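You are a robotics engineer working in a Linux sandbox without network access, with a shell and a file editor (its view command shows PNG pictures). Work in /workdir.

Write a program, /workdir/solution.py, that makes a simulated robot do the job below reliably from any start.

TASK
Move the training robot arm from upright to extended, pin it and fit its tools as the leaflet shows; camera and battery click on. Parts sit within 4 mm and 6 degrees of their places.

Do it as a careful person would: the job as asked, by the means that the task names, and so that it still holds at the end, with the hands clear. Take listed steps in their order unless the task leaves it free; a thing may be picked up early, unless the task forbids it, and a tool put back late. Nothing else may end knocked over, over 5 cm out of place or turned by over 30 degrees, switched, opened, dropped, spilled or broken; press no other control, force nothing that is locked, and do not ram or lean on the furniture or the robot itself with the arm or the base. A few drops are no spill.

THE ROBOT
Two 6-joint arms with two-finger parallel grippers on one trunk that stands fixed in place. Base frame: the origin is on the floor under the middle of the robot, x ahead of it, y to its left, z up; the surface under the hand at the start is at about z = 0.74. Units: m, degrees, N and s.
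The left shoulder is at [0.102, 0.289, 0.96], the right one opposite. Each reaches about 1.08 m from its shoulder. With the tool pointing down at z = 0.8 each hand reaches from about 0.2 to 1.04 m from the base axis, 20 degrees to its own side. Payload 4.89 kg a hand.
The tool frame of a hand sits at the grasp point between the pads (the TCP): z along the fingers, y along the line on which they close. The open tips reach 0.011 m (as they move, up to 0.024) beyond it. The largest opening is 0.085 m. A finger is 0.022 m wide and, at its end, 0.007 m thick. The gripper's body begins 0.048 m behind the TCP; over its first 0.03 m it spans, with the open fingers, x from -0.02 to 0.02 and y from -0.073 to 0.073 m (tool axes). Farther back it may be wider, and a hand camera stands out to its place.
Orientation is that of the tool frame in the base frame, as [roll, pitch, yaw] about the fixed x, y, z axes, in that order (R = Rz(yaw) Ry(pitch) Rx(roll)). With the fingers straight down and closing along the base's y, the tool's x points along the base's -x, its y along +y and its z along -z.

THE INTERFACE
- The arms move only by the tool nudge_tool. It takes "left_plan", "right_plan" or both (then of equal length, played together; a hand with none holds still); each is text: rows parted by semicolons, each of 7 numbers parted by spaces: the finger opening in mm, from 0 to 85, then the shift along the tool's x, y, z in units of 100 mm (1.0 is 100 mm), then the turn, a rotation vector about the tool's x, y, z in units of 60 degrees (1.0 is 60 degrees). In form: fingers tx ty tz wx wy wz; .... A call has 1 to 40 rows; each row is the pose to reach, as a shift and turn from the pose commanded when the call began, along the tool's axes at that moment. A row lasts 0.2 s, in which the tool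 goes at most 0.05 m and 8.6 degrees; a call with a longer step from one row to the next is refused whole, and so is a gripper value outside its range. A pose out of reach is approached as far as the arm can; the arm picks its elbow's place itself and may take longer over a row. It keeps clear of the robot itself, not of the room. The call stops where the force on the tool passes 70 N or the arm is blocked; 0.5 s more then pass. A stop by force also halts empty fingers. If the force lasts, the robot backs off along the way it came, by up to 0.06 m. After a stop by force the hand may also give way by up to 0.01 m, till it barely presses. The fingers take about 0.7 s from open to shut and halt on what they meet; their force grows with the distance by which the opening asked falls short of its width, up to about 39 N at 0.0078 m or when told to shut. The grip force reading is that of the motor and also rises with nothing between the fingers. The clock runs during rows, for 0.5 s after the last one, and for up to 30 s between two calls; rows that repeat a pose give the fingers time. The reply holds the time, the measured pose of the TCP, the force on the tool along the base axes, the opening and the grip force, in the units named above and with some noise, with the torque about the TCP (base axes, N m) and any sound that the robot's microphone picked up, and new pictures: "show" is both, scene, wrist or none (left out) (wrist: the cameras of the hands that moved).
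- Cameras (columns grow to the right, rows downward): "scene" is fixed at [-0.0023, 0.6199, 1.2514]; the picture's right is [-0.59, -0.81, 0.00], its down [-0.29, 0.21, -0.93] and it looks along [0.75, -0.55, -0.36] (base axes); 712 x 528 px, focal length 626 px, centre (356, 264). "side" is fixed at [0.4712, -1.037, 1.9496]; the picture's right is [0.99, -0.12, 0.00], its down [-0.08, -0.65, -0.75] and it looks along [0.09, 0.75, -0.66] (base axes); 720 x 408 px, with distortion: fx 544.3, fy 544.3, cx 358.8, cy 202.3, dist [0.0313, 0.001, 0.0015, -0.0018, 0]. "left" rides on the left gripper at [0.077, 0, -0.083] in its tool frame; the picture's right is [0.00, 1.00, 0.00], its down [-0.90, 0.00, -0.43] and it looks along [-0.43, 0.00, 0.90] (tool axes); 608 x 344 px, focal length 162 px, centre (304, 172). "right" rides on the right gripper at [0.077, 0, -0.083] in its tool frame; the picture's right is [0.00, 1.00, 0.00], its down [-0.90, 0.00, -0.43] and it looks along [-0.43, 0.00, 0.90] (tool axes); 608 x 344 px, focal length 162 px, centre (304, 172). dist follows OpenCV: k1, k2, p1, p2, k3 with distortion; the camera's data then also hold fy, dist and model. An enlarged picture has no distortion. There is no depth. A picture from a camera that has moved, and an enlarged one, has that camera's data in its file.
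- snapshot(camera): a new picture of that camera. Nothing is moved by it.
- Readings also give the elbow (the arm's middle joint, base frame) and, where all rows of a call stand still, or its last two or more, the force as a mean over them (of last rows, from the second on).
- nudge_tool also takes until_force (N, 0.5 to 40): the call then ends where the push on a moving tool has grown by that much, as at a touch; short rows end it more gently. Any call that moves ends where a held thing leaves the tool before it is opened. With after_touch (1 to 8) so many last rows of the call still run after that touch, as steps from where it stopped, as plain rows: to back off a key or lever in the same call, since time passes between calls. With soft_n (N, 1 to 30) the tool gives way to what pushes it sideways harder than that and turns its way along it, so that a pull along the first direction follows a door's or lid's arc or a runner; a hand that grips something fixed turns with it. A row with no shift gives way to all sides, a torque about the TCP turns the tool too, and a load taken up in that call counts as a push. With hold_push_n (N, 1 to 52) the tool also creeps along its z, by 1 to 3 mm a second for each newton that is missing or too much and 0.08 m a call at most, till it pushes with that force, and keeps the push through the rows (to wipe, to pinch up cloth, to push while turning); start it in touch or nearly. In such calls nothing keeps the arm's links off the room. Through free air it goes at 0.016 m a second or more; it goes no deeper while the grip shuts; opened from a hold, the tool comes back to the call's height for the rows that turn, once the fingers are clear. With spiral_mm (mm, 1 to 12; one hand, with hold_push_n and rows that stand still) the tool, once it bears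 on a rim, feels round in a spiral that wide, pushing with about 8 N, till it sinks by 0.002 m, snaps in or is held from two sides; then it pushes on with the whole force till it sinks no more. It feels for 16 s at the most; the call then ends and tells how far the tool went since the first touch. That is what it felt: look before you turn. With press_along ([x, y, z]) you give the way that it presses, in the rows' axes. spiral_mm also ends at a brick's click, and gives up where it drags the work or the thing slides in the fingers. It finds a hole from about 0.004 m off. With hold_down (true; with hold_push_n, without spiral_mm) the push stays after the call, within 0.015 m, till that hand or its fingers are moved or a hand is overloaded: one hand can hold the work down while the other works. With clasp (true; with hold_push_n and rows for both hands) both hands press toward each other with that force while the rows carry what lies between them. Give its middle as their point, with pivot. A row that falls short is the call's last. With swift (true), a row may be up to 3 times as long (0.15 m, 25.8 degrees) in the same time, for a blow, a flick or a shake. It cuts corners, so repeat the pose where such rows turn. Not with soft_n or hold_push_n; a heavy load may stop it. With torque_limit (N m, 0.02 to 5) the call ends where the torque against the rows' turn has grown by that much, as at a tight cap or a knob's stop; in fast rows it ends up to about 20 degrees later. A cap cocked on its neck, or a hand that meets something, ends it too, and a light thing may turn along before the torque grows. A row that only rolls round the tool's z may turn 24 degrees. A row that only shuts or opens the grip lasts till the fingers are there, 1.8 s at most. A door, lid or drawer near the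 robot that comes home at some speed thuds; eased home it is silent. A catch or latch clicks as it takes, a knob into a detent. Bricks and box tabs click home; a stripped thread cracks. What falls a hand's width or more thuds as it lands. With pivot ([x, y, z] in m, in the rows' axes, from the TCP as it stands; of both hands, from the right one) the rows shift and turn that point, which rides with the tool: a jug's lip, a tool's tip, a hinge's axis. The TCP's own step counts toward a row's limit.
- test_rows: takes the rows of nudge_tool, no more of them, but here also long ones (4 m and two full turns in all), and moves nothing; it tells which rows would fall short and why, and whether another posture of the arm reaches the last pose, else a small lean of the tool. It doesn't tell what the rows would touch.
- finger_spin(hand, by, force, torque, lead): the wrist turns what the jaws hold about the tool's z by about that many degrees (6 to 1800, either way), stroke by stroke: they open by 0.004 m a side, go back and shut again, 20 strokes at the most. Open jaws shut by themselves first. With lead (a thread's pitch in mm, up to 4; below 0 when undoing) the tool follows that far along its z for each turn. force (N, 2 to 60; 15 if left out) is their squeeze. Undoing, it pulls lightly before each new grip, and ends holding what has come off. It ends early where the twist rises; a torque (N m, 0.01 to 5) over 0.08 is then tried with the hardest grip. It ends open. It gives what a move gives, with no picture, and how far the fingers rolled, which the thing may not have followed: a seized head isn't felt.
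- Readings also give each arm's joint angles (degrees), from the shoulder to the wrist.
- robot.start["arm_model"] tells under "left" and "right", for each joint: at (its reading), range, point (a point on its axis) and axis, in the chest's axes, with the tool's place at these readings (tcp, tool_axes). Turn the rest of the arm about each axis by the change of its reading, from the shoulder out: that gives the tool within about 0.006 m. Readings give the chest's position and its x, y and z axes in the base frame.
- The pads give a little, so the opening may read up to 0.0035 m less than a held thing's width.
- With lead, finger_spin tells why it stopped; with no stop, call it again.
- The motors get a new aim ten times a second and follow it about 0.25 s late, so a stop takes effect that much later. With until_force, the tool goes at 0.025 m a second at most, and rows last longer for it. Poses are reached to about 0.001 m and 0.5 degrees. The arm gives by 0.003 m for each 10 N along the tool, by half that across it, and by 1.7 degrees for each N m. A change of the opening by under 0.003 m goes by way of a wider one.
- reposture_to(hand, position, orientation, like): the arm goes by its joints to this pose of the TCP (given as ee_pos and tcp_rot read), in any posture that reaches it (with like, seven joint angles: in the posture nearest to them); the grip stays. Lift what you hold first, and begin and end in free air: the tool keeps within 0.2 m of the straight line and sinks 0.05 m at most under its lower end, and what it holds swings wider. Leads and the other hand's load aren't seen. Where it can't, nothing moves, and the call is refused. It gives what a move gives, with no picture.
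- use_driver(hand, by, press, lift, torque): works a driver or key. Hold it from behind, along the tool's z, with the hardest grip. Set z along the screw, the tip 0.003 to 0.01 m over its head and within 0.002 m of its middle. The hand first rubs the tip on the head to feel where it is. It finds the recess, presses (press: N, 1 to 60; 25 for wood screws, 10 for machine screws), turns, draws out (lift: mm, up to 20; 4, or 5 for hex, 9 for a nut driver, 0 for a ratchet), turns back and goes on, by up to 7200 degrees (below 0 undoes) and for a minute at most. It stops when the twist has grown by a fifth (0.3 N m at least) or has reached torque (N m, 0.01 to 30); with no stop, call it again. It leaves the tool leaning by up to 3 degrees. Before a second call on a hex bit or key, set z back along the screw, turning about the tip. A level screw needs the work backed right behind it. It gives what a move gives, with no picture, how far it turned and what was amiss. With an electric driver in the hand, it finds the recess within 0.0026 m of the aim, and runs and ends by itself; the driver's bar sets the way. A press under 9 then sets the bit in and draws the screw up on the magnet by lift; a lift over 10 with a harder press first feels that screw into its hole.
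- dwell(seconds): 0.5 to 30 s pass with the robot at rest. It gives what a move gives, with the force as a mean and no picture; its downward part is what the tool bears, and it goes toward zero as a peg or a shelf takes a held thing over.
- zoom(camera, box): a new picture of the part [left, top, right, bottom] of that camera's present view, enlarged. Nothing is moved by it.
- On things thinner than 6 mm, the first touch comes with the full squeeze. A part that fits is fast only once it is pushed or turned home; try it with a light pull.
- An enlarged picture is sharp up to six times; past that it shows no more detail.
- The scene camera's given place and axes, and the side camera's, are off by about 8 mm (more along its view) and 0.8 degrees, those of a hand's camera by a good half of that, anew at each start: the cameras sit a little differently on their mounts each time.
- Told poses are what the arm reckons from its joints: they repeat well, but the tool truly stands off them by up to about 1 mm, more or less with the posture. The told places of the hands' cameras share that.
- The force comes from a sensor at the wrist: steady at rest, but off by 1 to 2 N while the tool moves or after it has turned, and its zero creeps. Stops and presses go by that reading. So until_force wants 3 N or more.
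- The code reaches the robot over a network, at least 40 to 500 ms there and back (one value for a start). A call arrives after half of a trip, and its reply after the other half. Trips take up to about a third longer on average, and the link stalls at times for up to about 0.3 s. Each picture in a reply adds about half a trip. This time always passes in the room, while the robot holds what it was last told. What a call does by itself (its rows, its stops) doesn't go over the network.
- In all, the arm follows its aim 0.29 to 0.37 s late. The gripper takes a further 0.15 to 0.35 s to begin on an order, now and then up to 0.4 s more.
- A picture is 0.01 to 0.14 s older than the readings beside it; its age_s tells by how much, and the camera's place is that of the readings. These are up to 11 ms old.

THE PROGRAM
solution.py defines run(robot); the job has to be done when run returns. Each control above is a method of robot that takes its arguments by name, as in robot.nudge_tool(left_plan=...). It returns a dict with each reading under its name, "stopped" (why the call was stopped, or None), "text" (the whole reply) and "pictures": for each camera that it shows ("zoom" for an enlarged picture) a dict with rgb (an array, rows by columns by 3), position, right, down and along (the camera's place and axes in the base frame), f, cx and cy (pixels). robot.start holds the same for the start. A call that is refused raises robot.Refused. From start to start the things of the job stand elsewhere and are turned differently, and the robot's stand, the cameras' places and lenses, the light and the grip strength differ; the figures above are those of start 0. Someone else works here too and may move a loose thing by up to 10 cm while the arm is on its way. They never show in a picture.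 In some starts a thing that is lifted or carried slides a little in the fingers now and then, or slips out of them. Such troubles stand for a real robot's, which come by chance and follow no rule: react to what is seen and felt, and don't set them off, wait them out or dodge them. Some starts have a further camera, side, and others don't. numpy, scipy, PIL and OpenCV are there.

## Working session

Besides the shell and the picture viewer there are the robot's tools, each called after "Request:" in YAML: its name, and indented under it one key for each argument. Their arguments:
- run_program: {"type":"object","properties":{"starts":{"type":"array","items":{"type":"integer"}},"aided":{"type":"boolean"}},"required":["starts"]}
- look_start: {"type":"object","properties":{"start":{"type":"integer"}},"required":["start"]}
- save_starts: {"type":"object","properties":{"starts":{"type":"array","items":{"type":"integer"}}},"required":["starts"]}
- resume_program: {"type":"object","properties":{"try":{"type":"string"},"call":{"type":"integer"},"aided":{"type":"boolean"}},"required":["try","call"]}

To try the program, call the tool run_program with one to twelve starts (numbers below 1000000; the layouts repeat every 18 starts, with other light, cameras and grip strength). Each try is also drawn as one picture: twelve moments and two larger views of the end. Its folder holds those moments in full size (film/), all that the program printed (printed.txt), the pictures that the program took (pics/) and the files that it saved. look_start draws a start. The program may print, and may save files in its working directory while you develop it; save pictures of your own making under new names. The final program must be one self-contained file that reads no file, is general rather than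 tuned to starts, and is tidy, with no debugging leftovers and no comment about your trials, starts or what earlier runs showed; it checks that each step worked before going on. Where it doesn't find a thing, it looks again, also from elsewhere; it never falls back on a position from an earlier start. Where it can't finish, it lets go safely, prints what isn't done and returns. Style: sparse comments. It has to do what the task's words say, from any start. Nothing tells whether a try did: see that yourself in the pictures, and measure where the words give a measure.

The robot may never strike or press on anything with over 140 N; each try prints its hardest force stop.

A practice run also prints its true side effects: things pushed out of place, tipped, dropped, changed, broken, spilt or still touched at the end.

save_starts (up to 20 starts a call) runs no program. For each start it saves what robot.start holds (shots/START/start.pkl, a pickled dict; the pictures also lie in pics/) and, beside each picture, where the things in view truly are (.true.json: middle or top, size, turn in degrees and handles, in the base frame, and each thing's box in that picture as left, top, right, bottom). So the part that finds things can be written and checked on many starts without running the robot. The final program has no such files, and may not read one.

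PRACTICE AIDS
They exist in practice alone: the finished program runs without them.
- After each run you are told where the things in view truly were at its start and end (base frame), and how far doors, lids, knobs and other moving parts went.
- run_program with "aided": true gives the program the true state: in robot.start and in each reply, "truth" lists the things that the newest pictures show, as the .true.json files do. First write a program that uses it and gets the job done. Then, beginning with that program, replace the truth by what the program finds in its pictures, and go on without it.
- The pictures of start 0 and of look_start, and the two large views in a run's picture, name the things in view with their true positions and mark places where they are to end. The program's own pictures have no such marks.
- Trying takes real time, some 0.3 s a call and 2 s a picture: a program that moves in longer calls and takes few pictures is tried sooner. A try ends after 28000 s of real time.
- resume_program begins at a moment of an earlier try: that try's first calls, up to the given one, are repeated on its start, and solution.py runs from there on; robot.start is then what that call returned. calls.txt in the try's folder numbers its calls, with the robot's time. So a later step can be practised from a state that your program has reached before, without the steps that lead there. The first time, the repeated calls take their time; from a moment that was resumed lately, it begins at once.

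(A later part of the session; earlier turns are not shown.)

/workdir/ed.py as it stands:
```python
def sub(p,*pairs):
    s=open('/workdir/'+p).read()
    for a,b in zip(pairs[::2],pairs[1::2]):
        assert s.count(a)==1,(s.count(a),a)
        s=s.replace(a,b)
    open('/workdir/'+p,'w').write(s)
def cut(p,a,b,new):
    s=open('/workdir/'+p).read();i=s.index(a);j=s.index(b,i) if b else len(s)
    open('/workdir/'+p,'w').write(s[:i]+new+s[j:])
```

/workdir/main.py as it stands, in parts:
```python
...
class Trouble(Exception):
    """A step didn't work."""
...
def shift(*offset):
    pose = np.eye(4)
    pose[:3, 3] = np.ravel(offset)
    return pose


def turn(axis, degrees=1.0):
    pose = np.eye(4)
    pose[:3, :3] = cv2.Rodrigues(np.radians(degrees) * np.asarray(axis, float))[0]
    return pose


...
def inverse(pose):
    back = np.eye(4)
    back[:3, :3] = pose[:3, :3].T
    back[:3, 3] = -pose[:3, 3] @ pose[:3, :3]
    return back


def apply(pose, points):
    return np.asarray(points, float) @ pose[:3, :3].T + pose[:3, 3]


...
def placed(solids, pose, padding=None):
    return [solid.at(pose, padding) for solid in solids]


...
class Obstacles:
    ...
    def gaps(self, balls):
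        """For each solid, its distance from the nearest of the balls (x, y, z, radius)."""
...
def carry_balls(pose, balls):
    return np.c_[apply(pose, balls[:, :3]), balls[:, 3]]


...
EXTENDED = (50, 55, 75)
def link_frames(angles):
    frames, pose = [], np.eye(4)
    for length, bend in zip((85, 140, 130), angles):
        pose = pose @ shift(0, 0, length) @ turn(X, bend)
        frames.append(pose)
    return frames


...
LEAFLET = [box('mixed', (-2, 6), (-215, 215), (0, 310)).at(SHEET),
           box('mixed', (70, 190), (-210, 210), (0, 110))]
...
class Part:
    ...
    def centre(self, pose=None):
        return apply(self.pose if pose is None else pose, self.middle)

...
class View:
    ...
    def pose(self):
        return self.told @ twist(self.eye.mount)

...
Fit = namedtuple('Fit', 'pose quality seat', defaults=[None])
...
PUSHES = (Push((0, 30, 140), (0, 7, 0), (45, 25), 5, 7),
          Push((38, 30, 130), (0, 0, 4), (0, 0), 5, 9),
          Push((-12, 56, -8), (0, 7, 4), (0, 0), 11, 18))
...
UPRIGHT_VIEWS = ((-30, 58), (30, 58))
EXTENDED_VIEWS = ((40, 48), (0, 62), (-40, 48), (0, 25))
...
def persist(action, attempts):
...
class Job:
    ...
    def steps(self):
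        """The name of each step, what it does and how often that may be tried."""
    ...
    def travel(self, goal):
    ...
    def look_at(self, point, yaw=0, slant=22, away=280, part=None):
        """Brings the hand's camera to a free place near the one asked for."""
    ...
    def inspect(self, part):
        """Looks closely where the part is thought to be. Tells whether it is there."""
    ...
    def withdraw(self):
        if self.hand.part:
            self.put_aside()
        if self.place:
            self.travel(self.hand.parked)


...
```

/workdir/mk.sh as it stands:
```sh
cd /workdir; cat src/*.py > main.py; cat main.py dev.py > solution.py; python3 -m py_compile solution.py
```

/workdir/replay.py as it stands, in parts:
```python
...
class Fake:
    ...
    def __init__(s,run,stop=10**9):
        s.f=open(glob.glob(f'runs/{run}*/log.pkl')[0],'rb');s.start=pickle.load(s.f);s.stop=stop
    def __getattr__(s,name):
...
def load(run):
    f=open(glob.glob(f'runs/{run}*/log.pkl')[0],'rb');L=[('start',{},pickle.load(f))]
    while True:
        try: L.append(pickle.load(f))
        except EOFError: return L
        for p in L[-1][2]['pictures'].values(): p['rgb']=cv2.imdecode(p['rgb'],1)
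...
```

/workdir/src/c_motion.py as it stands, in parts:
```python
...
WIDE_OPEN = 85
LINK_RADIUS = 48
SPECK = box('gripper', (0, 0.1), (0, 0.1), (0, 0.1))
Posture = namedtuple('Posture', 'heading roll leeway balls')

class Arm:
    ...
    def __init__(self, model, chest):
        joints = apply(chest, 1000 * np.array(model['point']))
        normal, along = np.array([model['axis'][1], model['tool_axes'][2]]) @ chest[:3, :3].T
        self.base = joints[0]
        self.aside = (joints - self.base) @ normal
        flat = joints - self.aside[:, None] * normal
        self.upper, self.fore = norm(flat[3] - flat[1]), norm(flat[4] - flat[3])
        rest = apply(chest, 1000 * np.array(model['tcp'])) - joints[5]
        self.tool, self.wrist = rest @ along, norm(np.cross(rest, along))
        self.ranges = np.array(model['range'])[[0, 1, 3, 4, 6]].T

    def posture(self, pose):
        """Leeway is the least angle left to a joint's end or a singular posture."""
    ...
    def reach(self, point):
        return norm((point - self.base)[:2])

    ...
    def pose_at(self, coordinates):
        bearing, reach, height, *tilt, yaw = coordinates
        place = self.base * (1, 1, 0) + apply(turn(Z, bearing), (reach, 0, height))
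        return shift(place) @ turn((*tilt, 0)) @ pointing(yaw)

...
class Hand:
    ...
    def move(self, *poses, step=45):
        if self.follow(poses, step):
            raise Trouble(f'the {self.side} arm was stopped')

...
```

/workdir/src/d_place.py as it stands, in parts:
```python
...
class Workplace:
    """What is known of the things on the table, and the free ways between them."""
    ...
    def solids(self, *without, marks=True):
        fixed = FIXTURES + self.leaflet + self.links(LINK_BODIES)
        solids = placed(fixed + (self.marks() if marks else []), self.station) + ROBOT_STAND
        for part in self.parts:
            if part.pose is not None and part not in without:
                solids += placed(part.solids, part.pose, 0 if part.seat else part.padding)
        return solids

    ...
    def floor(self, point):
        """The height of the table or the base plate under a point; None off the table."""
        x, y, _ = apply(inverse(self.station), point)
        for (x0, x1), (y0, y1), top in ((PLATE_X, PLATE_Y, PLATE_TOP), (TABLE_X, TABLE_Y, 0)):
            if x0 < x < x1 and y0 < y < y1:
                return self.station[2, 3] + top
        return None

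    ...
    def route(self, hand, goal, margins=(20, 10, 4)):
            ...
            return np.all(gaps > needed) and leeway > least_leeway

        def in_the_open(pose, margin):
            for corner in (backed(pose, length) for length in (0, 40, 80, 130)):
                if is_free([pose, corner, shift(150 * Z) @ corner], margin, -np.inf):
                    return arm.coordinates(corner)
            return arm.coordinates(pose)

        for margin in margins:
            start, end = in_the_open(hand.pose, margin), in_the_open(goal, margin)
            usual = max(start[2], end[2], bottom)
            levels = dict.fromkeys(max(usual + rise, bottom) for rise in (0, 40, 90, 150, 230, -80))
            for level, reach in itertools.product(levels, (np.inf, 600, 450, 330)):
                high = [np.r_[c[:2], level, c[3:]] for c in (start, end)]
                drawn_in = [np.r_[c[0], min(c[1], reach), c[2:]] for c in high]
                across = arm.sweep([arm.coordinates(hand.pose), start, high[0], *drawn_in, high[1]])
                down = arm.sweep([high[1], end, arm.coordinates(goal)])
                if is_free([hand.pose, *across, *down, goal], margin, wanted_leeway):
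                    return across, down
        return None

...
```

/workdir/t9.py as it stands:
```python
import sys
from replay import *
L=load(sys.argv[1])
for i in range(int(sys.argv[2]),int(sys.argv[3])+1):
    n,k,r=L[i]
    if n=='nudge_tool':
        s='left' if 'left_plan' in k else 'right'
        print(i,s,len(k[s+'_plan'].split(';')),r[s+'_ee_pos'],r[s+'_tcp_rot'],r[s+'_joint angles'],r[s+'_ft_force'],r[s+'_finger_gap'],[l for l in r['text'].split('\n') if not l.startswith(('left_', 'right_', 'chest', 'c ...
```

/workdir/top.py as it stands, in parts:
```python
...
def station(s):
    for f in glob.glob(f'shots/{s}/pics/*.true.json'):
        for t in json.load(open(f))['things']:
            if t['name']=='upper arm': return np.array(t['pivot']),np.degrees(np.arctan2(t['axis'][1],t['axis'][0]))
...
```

```bash
cd /workdir && sed -i "s#runs/{run}\*/log.pkl#runs/{run}/log.pkl#" replay.py; for r in 0:398 1:477 10:443 15:1000; do python3 t9.py 017_start${r%:*} $((${r#*:}-8)) ${r#*:} 2>&1 | tail -1 | cut -c1-300; done; grep -E "^   \[(19[0-9]|2[0-7][0-9])\]" runs/017_start1/log.txt | grep -E "take .*width [1-9]|press_in|\] measure_grasp|INHAND| use " | cut -c1-130 | uniq -w 36;  grep -E "^   \[(3[89][0-9])\]" runs/017_start0/log.txt | grep -v "fit " | cut -c1-130 | uniq -w 36 | tail -5
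```

```text
394 left 25 [0.7436, -0.171, 1.0355] [-179.8, 9.7, 140.0] [31.9, 61.5, 0.0, 14.6, 85.6, 88.4, -7.9] [-2.9, 3.3, 4.8] 0.0852 []
476 right 4 [0.8822, -0.0018, 0.9113] [180.0, 19.9, 135.1] [23.4, 70.0, 0.0, 17.0, 94.7, 108.4, 67.0] [-0.8, 4.4, -3.1] 0.0848 []
439 right 16 [0.8005, -0.0114, 1.0271] [180.0, -0.3, -89.9] [19.9, 55.4, 0.0, 24.6, 79.9, 90.3, -70.2] [-0.1, -3.4, 4.0] 0.0851 []
996 right 15 [0.5728, 0.3234, 0.9936] [-179.7, 10.2, -104.9] [45.6, 58.6, 0.0, 26.3, 93.9, 85.3, -29.1] [-4.7, 1.2, -7.7] 0.0852 []
   [199] take right nutrunner width 28 cost 15.5 open 35 coords [ 22.7 568.6 768.4  12.4  43.3 -16. ] (0.2s)
   [213] measure_grasp nutrunner False err [ 0.1  0.9 -0.1] yaw 87.3/-180.0 tilt 91.6/90 (0.3s)
   [217] press_in nutrunner True left [ 0.5  0.3 -0.3]  (0.0s)
   [228] take left nutrunner width 28 cost 14.3 open 50 coords [ 22.9 714.9 770.3 -29.9  11.6  93.7] (0.3s)
   [239] use left (1.4s)
   [250] use right (1.2s)
   [258] take right nutrunner width 28 cost 10.6 open 50 coords [ 23.  711.6 770.4 -29.6  -0.8 -90.1] (0.2s)
   [270] measure_grasp nutrunner False err [-1.1  0.7 -0.8] yaw -44.7/-145.0 tilt 0.4/0 (0.4s)
   [274] press_in nutrunner True left [-0.5  0.2  0.8]  (0.0s)
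   [387] use left (1.4s)
   [393] recognise nutrunner False views 3 seat False  (0.0s)
```

```bash
cd /workdir && python3 - <<'EOF'
from ed import *
sub('src/c_motion.py',"""[[0, 1, 3, 4, 6]].T
""","""[[0, 1, 3, 4, 6]].T
        self.ranges[0, 2] = LEAST_BEND
""","LINK_RADIUS = 48\n","LINK_RADIUS = 48\nLEAST_BEND = 15\n")
sub('src/d_place.py',"""        for margin in margins:
""","""        def over(corner, level):
            raised = (np.r_[corner[:2], z, corner[3:]] for z in np.linspace(level, corner[2], 8))
            return next((c for c in raised if arm.posture(arm.pose_at(c)).leeway > 8), corner)

        for margin in margins:
""","""                high = [np.r_[c[:2], level, c[3:]] for c in (start, end)]
                drawn_in = [np.r_[c[0], min(c[1], reach), c[2:]] for c in high]
""","""                high = over(start, level), over(end, level)
                drawn_in = [np.r_[c[0], min(c[1], reach), level, c[3:]] for c in high]
""")
EOF
sh mk.sh; cat > plan.py <<'EOF'
"""plan.py MODE seeds(a b): planning-only dry runs. MODE: same | moved | new | fallen"""
import sys,pickle,io,contextlib,time,json,glob
import main as M
from main import *
np.set_printoptions(precision=0,suppress=True,linewidth=200)
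class Robot:
    class Refused(Exception): pass
T={};ST=dict()
def play(s,poses,**o):
    for p in poses:
        if s.arm.posture(p).leeway<-8: ST['reach']=ST.get('reach',0)+1
    ST['rows']=ST.get('rows',0)+len(poses)
    s.pose=poses[-1]
    s.gap=s.opening or ST.get('width',0)
    if s.part: s.part.pose=T[s.part]=s.pose@s.grasp
    return False
Hand.play=play
Job.snapshot=Job.close_up=lambda *a:1
Job.watch_loose_parts=lambda *a:False
Job.measure_grasp=lambda s:False
def press_in(s,seat,goal): s.hand.move(goal);ST['puts']=ST.get('puts',0)+1;return True
Job.press_in=press_in
Job.refine=lambda s,part,v,pose,seat=None:Fit(pose,1)
Job.recognise=lambda s,part,views:True
def find(s,part):
    if not s.inspect(part): raise Trouble('cannot inspect '+part.name)
Job.find=find
_pick=Job.pick
def pick(s,part,a):
    ST['width']=a.width;ST['cost']=max(ST.get('cost',0),round(a.cost));_pick(s,part,a)
Job.pick=pick
def ms(s,directions,away):
    ST['ms']=ST.get('ms','')+s.hand.side[0]
    for yaw,slant in directions:
        marks=apply(s.place.station,[x.pose[:3,3] for x in s.place.marks()]);s.look_at((marks.min(0)+marks.max(0))/2,yaw,slant,away)
Job.measure_station=ms
def rj(s,j):
    p=s.place;p.angles[j]=EXTENDED[j];s.look_at(apply(p.station@link_frames(p.angles)[j],[(0,0,0),PUSHES[j].spot]).mean(0),0,55,250)
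Job.read_joint=rj
def ca(s):
    ms(s,EXTENDED_VIEWS,250);s.look_at(apply(s.place.station,(-60,-170,0)),slant=15,away=400)
Job.check_arm=ca
def layout(i):
    D={}
    for f in glob.glob(f'shots/{i}/pics/*.true.json'):
        J=json.load(open(f));J=J['things'] if isinstance(J,dict) else J
        for t in J: D.setdefault(t['name'],[]).append(t)
    c=lambda n:1000*np.array(D[n][0].get('centre') or D[n][0].get('middle'))
    st=shift(*c('upper arm')[:2],740)@turn(Z,D['lock pin'][0]['yaw']+90)
    lf=apply(inverse(st),c('leaflet'))-(70,0,0) if 'leaflet' in D else (150,250)
    return st,[inverse(st)@shift(*c(n)[:2],740)@turn(Z,D[n][0]['yaw']) for n in('vision camera','model nutrunner','round battery')],shift(*lf[:2],0)
def one(mode,seed):
    rng=np.random.default_rng(seed);i=seed%18;r=Robot();r.start=pickle.load(open(f'shots/{i}/start.pkl','rb'))
    job=Job(r);ST.clear();st,poses,lf=layout(i)
    if mode=='new':
        st=shift(rng.uniform(-40,20),rng.uniform(-100,100),0)@st@turn(Z,rng.uniform(-8,8));poses=layout(rng.integers(18))[1]
    def free(part,pose,gap):
        ob=Obstacles([s for s in job.place.solids(part) if s.colour!='table' and s.half[2]>(5.5 if gap<5 else 0)]);x=apply(inverse(st),pose[:3,3])[0]
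        return ob.gaps(carry_balls(pose,part.balls)).min()>gap and x>-235
    def survey():
        p=job.place=Workplace(job.hands,st,job.pins+job.tools);p.leaflet=placed(LEAFLET,lf,15)
        for pin in job.pins: pin.seat,pin.pose=pin.rack,st@pin.rack.pose
        for t,q in zip(job.tools,poses): t.pose=st@q
        if mode in('moved','new'):
            for t in job.tools:
                for _ in range(99):
                    q=shift(apply(turn(Z,rng.uniform(0,360)),(rng.uniform(40,100),0,0)))@t.pose
                    if free(t,q,10): t.pose=q;break
        mid=apply(st,(0,-80,0));job.hand,job.idle_hand=sorted(job.hands,key=lambda h:-h.arm.reach(mid))
        job.travel(job.hand.parked);job.hand,job.idle_hand=job.idle_hand,job.hand;ms(job,UPRIGHT_VIEWS,310)
    job.survey=survey
    victim=(job.pins+job.tools)[rng.choice([2,3,3,4,5])] if mode=='fallen' else None
    out=io.StringIO();t0=time.time();res='ok';info=''
    with contextlib.redirect_stdout(out):
        try:
            for name,step,n in job.steps():
                part=getattr(step,'args',[None])[0]
                if victim and part is victim:
                    while True:
                        k=rng.integers(len(part.rests));c=part.centre()[:2]+rng.normal(0,50,2);top=job.place.floor((*c,0))
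                        q=shift(*c,top or 0)@turn(Z,rng.uniform(0,360))@part.rests[k]
                        if top and free(part,q,2) and all(job.place.floor(p)==top for p in apply(q,part.points[::9])): break
                    part.pose,part.seat,part.fallen=q,None,True
                if isinstance(part,Part) and (victim is None or part is victim): info=f'{part.name} {apply(inverse(st),part.centre())} z{(inverse(st)@part.pose)[:3,2]*9} x{(inverse(st)@part.pose)[:3,0]*9}'
                persist(step,min(n,2))
            job.withdraw()
        except Trouble as e: res=f'FAIL {name}: {e}'
    if res!='ok' or out.getvalue() or ST.get('reach') or ST['puts']>6 or ST['cost']>13 or '-v' in sys.argv:
        print(seed,st[:2,3],res,info if res!='ok' or victim else '',{k:v for k,v in ST.items() if k not in('width','rows')},out.getvalue()[14:60].strip() if res=='ok' else '',f'{time.time()-t0:.0f}s',flush=True)
    return job
if __name__=='__main__':
    for seed in range(int(sys.argv[2]),int(sys.argv[3])): one(sys.argv[1],seed)
EOF
export OMP_NUM_THREADS=1 OPENBLAS_NUM_THREADS=1; python3 plan.py same 0 9 -v > /tmp/a.txt & python3 plan.py same 9 18 -v; wait; cat /tmp/a.txt
```

```text
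9 [560.  50.] ok  {'ms': 'rrlr', 'cost': 15, 'puts': 6}  5s
10 [660. 450.] ok  {'ms': 'll', 'cost': 7, 'puts': 6}  4s
11 [660. 150.] ok  {'ms': 'lrrlr', 'cost': 7, 'puts': 6}  6s
12 [660.  50.] ok  {'ms': 'rrlrlr', 'cost': 8, 'puts': 6}  6s
13 [760. -50.] ok  {'ms': 'rrlr', 'cost': 7, 'puts': 6}  5s
14 [710. 400.] ok  {'ms': 'll', 'cost': 7, 'puts': 6}  4s
15 [460.  50.] ok  {'ms': 'rrlr', 'cost': 8, 'puts': 6}  9s
16 [660.  50.] ok  {'ms': 'rrlr', 'cost': 7, 'puts': 6}  5s
17 [760. 350.] ok  {'ms': 'll', 'cost': 7, 'puts': 6}  5s
0 [710. 200.] ok  {'ms': 'llr', 'cost': 7, 'puts': 6}  5s
1 [560. 150.] ok  {'ms': 'llr', 'cost': 7, 'puts': 6}  6s
2 [560.   0.] ok  {'ms': 'rrlr', 'cost': 7, 'puts': 6}  5s
3 [510. -50.] ok  {'ms': 'rr', 'cost': 11, 'puts': 6}  5s
4 [ 714. -431.] ok  {'ms': 'rr', 'cost': 7, 'puts': 6}  4s
5 [460.  50.] FAIL fit the nutrunner: the left arm has no free way nutrunner [-189. -284.   76.] z[0. 0. 9.] x[ 6. -7.  0.] {'ms': 'rrl', 'cost': 8, 'puts': 5}  21s
6 [760.  50.] ok  {'ms': 'rrlr', 'cost': 7, 'puts': 6}  5s
7 [460.  50.] FAIL fit the nutrunner: the left arm has no free way nutrunner [-103. -290.   76.] z[0. 0. 9.] x[ 8. -3.  0.] {'ms': 'rrl', 'cost': 8, 'puts': 5}  20s
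8 [560. 150.] ok  {'ms': 'llr', 'cost': 7, 'puts': 6}  5s
```

```bash
cd /workdir && wc -l src/*.py && cat src/a_model.py
```

```text
  354 src/a_model.py
  297 src/b_vision.py
  196 src/c_motion.py
  231 src/d_place.py
  483 src/e_job.py
 1561 total
"""Extends the training arm, pins its joints and fits camera, nutrunner and battery.

Lengths are in mm, angles in degrees, poses are 4x4 matrices. The station frame lies on the
table under the model's shoulder: x along the joint axes, away from the robot, and z up.
"""
import contextlib
import copy
import functools
import itertools
from collections import namedtuple

import cv2
import numpy as np
from scipy import ndimage
from scipy.spatial import ConvexHull
from scipy.spatial.transform import Rotation

X, Y, Z = np.eye(3)
norm = np.linalg.norm


class Trouble(Exception):
    """A step didn't work."""


# ---------------------------------------------------------------- poses

def shift(*offset):
    pose = np.eye(4)
    pose[:3, 3] = np.ravel(offset)
    return pose


def turn(axis, degrees=1.0):
    pose = np.eye(4)
    pose[:3, :3] = cv2.Rodrigues(np.radians(degrees) * np.asarray(axis, float))[0]
    return pose


def twist(six):
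    return shift(six[:3]) @ turn(six[3:])


def inverse(pose):
    back = np.eye(4)
    back[:3, :3] = pose[:3, :3].T
    back[:3, 3] = -pose[:3, 3] @ pose[:3, :3]
    return back


def apply(pose, points):
    return np.asarray(points, float) @ pose[:3, :3].T + pose[:3, 3]


def rotation_vector(pose):
    return Rotation.from_matrix(pose[:3, :3]).as_rotvec(degrees=True)


def distance(a, b):
    return norm(a[:3, 3] - b[:3, 3])


def swing(a, b):
    return np.degrees(np.arccos(np.clip((np.sum(a[:3, :3] * b[:3, :3]) - 1) / 2, -1, 1)))


def angle(u, v):
    return np.degrees(np.arccos(np.clip(u @ v, -1, 1)))


def unit(v):
    return v / np.maximum(norm(v, axis=-1, keepdims=True), 1e-9)


def tipping(u, v):
    """The shortest turn from direction u to direction v, as a rotation vector."""
    return unit(np.cross(u, v)) * angle(u, v)


def pointing(yaw=0, tilt=0):
    """Fingers down, then tilted forward and turned about the vertical."""
    return turn(Z, yaw) @ turn(Y, 180 - tilt)


# ---------------------------------------------------------------- shapes

class Solid:
    """A convex body, for drawing, hiding and keeping clear of."""

    def __init__(self, colour, points, is_round=False):
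        self.colour, self.is_round = colour, is_round
        low, high = points.min(0), points.max(0)
        self.half = (high - low) / 2
        self.pose = shift((high + low) / 2)
        self.points = points - self.pose[:3, 3]
        self.radius = norm(self.points, axis=1).max()
        self.planes = np.unique(ConvexHull(self.points).equations.round(5), axis=0)
        self.padding = 0

    def at(self, pose, padding=None):
        moved = copy.copy(self)
        moved.pose = pose @ self.pose
        if padding is not None:
            moved.padding = padding
        return moved


def placed(solids, pose, padding=None):
    return [solid.at(pose, padding) for solid in solids]


def box(colour, x, y, z, bevel=0.0):
    corners = np.array(list(itertools.product(x, y, z)), float)
    inward = np.sign(corners.mean(0) - corners) * bevel
    return Solid(colour, np.vstack([corners + inward * (1 - axis) for axis in (X, Y, Z)]))


def lathe(colour, *profile):
    """A round body about z, from pairs of height and radius."""
    t = np.linspace(0, 2 * np.pi, 48, endpoint=False)
    rings = [np.c_[r * np.cos(t), r * np.sin(t), np.full_like(t, z)] for z, r in profile]
    return Solid(colour, np.vstack(rings), is_round=True)


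def cast(origin, rays, solids):
    """Index of the first solid on each ray (-1 for none), and its distance."""
    first, depth = np.full(len(rays), -1), np.full(len(rays), np.inf)
    for i, solid in enumerate(solids):
        towards = solid.pose[:3, 3] - origin
        near = np.flatnonzero(towards @ towards - (rays @ towards) ** 2 < solid.radius ** 2)
        if not len(near):
            continue
        normals = solid.planes[:, :3] @ solid.pose[:3, :3].T
        rate = rays[near] @ normals.T + 1e-12
        reach = (normals @ towards - solid.planes[:, 3]) / rate
        enter = np.where(rate < 0, reach, -np.inf).max(1)
        leave = np.where(rate > 0, reach, np.inf).min(1)
        hit = (enter > 0) & (enter < leave) & (enter < depth[near])
        first[near[hit]], depth[near[hit]] = i, enter[hit]
    return first, depth


def colours_of(solids):
    return np.array([solid.colour for solid in solids] + ['none'])


class Obstacles:
    def __init__(self, solids):
        self.back = np.array([inverse(s.pose)[:3] for s in solids])
        self.half = np.array([s.half for s in solids])[:, :, None]
        self.round = np.array([s.is_round for s in solids])
        self.padding = np.array([s.padding for s in solids])

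    def gaps(self, balls):
        """For each solid, its distance from the nearest of the balls (x, y, z, radius)."""
        local = self.back[:, :, :3] @ balls[:, :3].T + self.back[:, :, 3:]
        out = np.abs(local) - self.half
        out[self.round, 0] = norm(local[self.round, :2], axis=1) - self.half[self.round, 0]
        out[self.round, 1] = -np.inf
        apart = norm(np.maximum(out, 0), axis=1) + np.minimum(out.max(1), 0)
        return (apart - balls[:, 3]).min(1) - self.padding


def carry_balls(pose, balls):
    return np.c_[apply(pose, balls[:, :3]), balls[:, 3]]


def lowest(balls):
    return np.min(balls[:, 2] - balls[:, 3])


# ---------------------------------------------------------------- the station

TABLE_HEIGHT = 740
TABLE_X, TABLE_Y = (-260, 440), (-750, 550)
PLATE_X, PLATE_Y, PLATE_TOP = (-51, 72), (-320, 55), 10
JOINTS = ('shoulder', 'elbow', 'wrist')
EXTENDED = (50, 55, 75)


def link_frames(angles):
    frames, pose = [], np.eye(4)
    for length, bend in zip((85, 140, 130), angles):
        pose = pose @ shift(0, 0, length) @ turn(X, bend)
        frames.append(pose)
    return frames


def hub(radius):
    return placed([lathe('orange', (-13, radius), (13, radius)),
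                   lathe('dark', (-13.8, 8), (-13, 8))], turn(Y, 90))


def hub_back(radius):
    return lathe('dark', (15, radius), (41, radius)).at(turn(Y, 90))


SHOULDER, ELBOW, WRIST = link_frames(EXTENDED)
LINK_MARKS = (
    hub(31) + placed(hub(31), shift(0, 0, 140)),
    placed(hub(27), shift(0, 0, 130)),
    [lathe('orange', (-9.5, 16.5), (9.5, 16.5)).at(shift(0, 52, 0))])
LINK_BODIES = (
    [lathe('white', (25, 11), (115, 11))],
    [hub_back(31), hub_back(27).at(shift(0, 0, 130)),
     lathe('white', (25, 11), (110, 11)).at(shift(28, 0, 0)),
     box('dark', (16, 40), (-184, -158), (160, 183)).at(inverse(ELBOW)),
     box('steel', (22.5, 33.5), (-176.5, -165.5), (183, 191)).at(inverse(ELBOW))],
    [box('orange', (-8, 8), (24, 39), (-8.5, 8.5))])
LABEL = box('orange', (-40, -10), (-215, -65), (10.2, 10.5))
FIXTURES = [
    box('table', TABLE_X, TABLE_Y, (-40, 0)),
    box('dark', PLATE_X, PLATE_Y, (0, PLATE_TOP)),
    lathe('dark', (10, 40), (20, 40)).at(shift(20, 0, 0)),
    lathe('dark', (20, 32), (54, 32)).at(shift(20, 0, 0)),
    hub_back(31).at(shift(0, 0, 85)),
    box('mixed', (-29, 29), (-315, -255), (10, 43)),
    box('white', (-20, 20), (97, 233), (0, 50)),
    box('white', (-10, 10), (75, 255), (0, 6)),
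    box('white', (-68, 8), (-400, -380), (0, 6)),
    lathe('white', (0, 17), (95, 17)).at(shift(-30, -390, 0)),
    lathe('mixed', (95, 12.5), (95.1, 12.5)).at(shift(-30, -390, 0)),
    box('mixed', (438, 500), (-800, 600), (0, 620)),
    box('mixed', (228, 430), (-677, -533), (0, 90))]

# The leaflet's frame lies in the middle of its lower edge.
SHEET = turn(Y, 29)
LEAFLET = [box('mixed', (-2, 6), (-215, 215), (0, 310)).at(SHEET),
           box('mixed', (70, 190), (-210, 210), (0, 110))]
ROBOT_STAND = [box('dark', (-120, 170), (-560, 560), (600, 805)),
               lathe('dark', (800, 70), (1800, 70))]


# ---------------------------------------------------------------- the parts
# A part's z axis points out of its seat. It goes in by the seat's entry, and from a depth of
# holds on it can be let go.

Grip = namedtuple('Grip', 'point across width depth cost')
Seat = namedtuple('Seat', 'pose entry holds out', defaults=(0, -5, Z))


class Part:
    def __init__(self, name, solids, grips, rests, home, rack=None, is_round=True, padding=4,
                 pushes=(12, 20)):
        self.name, self.solids, self.grips = name, solids, grips
        self.home, self.rack = home, rack
        self.is_round, self.padding, self.pushes = is_round, padding, pushes
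        self.colours = [c for c in dict.fromkeys(s.colour for s in solids) if c != 'steel']
        self.points = np.vstack([apply(s.pose, s.points) for s in solids])
        self.mark = solids[0].pose[:3, 3]
        self.balls = np.pad(self.points[::3], ((0, 0), (0, 1)))
        self.middle = (self.points.min(0) + self.points.max(0)) / 2
        self.radius = norm(self.points - self.middle, axis=1).max()
        self.rests = [shift(0, 0, -apply(r, self.points)[:, 2].min()) @ r for r in rests]
        self.pose = None
        self.seat = None
        self.fallen = False
        self.tried = []

    def centre(self, pose=None):
        return apply(self.pose if pose is None else pose, self.middle)

    def spins(self):
        return [turn(Z, a) for a in (range(0, 360, 15) if self.is_round else [0])]

    def offset(self, pose, other):
        """Distance and turn between two poses of the part."""
        turned = angle(pose[:3, 2], other[:3, 2]) if self.is_round else swing(pose, other)
        return norm(self.centre(pose) - self.centre(other)), turned


UPRIGHT, LYING, UPSIDE_DOWN = np.eye(4), turn(Y, -90), turn(Y, 180)
PIN_RACK = [Seat(shift(-20.7, y, 33.4) @ turn(Y, -91.7), 38, 14, -X) for y in (215, 165, 115)]
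PIN_HOLES = [Seat(shift(frame[:3, 3] + apply(turn(X, bearing), (-13, radius, 0))) @ LYING, 38, 14, -X)
             for frame, radius, bearing in ((SHOULDER, 21, 30), (ELBOW, 21, 85), (WRIST, 17.5, 80))]
CAMERA_SEAT = Seat(shift(28, -171, 183) @ turn(Z, -90), 8, 4.5)
RING_SEAT = Seat(shift(0, -284.8, 61), 90, 55)
BATTERY_SEAT = Seat(RING_SEAT.pose @ shift(0, 0, 144), 8, 4.5)


def lock_pin(rack, hole):
    return Part(
        'pin',
        [lathe('red', (0, 8.3), (0.8, 9), (20.6, 9), (22, 7.8)),
         lathe('steel', (-38, 1.6), (-34, 3.85), (0, 3.85))],
        [Grip((0, 0, 15.8), 0, 18, 10, 0), Grip((0, 0, 15.8), 0, 18, 4, 1.5)],
        [LYING, UPSIDE_DOWN], hole, rack, padding=1)


def vision_camera():
    return Part(
        'camera',
        [box('blue', (-16, 16), (-13, 13), (0, 28), bevel=0.9),
         lathe('dark', (16, 9), (28, 9)).at(shift(0, 0, 16) @ turn(Y, 90))],
        [Grip(point, across + flip, width, depth, cost + extra)
         for point, across, width, cost in (((0, 0, 16), 0, 26, 0), ((6, 0, 16), 90, 44, 4))
         for depth, extra in ((10, 0), (3, 1.5)) for flip in (0, 180)],
        [UPRIGHT, LYING, turn(Y, 90), turn(X, 90), turn(X, -90), UPSIDE_DOWN],
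        CAMERA_SEAT, is_round=False)


def nutrunner():
    return Part(
        'nutrunner',
        [lathe('teal', (94, 13.8), (136, 13.8)), lathe('teal', (136, 15), (144, 15)),
         lathe('teal', (144, 6), (151, 6), (152, 5)), lathe('steel', (90, 15), (94, 15)),
         lathe('steel', (42, 6), (50, 11), (90, 11)), lathe('dark', (19, 4), (42, 4)),
         lathe('dark', (0, 7.4), (0.7, 7.9), (16, 7.9), (19, 4))],
        [Grip((0, 0, 126), 0, 30, 10, 0), Grip((0, 0, 114), 0, 28, 5, 1.5)],
        [UPRIGHT, LYING], RING_SEAT, padding=10, pushes=(5, 10))


def battery():
    return Part(
        'battery',
        [lathe('dark', (0, 14.2), (0.8, 15), (18, 15)), lathe('orange', (18, 15.05), (23, 15.05)),
         lathe('dark', (23, 15), (29, 15), (31, 13))],
        [Grip((0, 0, 16), 0, 30, 10, 0), Grip((0, 0, 16), 0, 30, 4, 1.5)],
        [UPRIGHT, LYING, UPSIDE_DOWN], BATTERY_SEAT)


# ---------------------------------------------------------------- the gripper

def tip_reach(opening):
    """How far the fingertips stand beyond the TCP."""
    return np.sqrt(57.15 ** 2 - (opening / 2 - 5.1) ** 2) - 32.4


@functools.cache
def gripper_solids(opening):
    """What the gripper hides from its own camera."""
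    y, tip = opening / 2, tip_reach(opening)
    finger = [box('gripper', (-12, 12), (y - 0.4, y + 9), (tip - 40, tip + 1)),
              box('gripper', (-12, 12), (y + 6, y + 17), (tip - 45, tip - 2)),
              box('gripper', (-21, 21), (y + 1, y + 38), (tip - 110, tip - 43)),
              box('gripper', (-21, 21), (-7, 12), (-5, 60)).at(
                  shift(0, 13, -83) @ turn(X, -np.degrees(np.arcsin((y - 5.1) / 57.15))))]
    return finger + placed(finger, turn(Z, 180)) + [lathe('gripper', (-160, 40), (-68, 40))]


@functools.cache
def gripper_balls(opening):
    """Balls that cover the gripper, its camera and a margin."""
    y, tip = opening / 2, tip_reach(opening)
    finger = [(x, y + d, tip - 0.5, 0.5) for x in (-10.5, 0, 10.5) for d in (0.5, 6.5)]
    finger += [(x, y + 3.7, tip - up, 3.7) for x in (-7.3, 7.3) for up in (5, 12, 20, 28, 36)]
    finger += [(x, y + 8, tip - up, 7) for x in (-3, 3) for up in (16, 28, 40)]
    finger += [(x, side, tip - up, 13) for x in (-8, 8) for side, up in
               ((y + 10, 56), (y + 21, 63), (y / 2 + 37, 80), (52 + y / 8, 98), (18, 92))]
    body = [(0, 0, -108, 44), (0, 0, -140, 44), (0, 0, -175, 46), (-46, 0, -118, 28),
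            (55, 0, -112, 20), (84, 0, -95, 28)]
    return np.array(finger + [(x, -side, z, r) for x, side, z, r in finger] + body)
```

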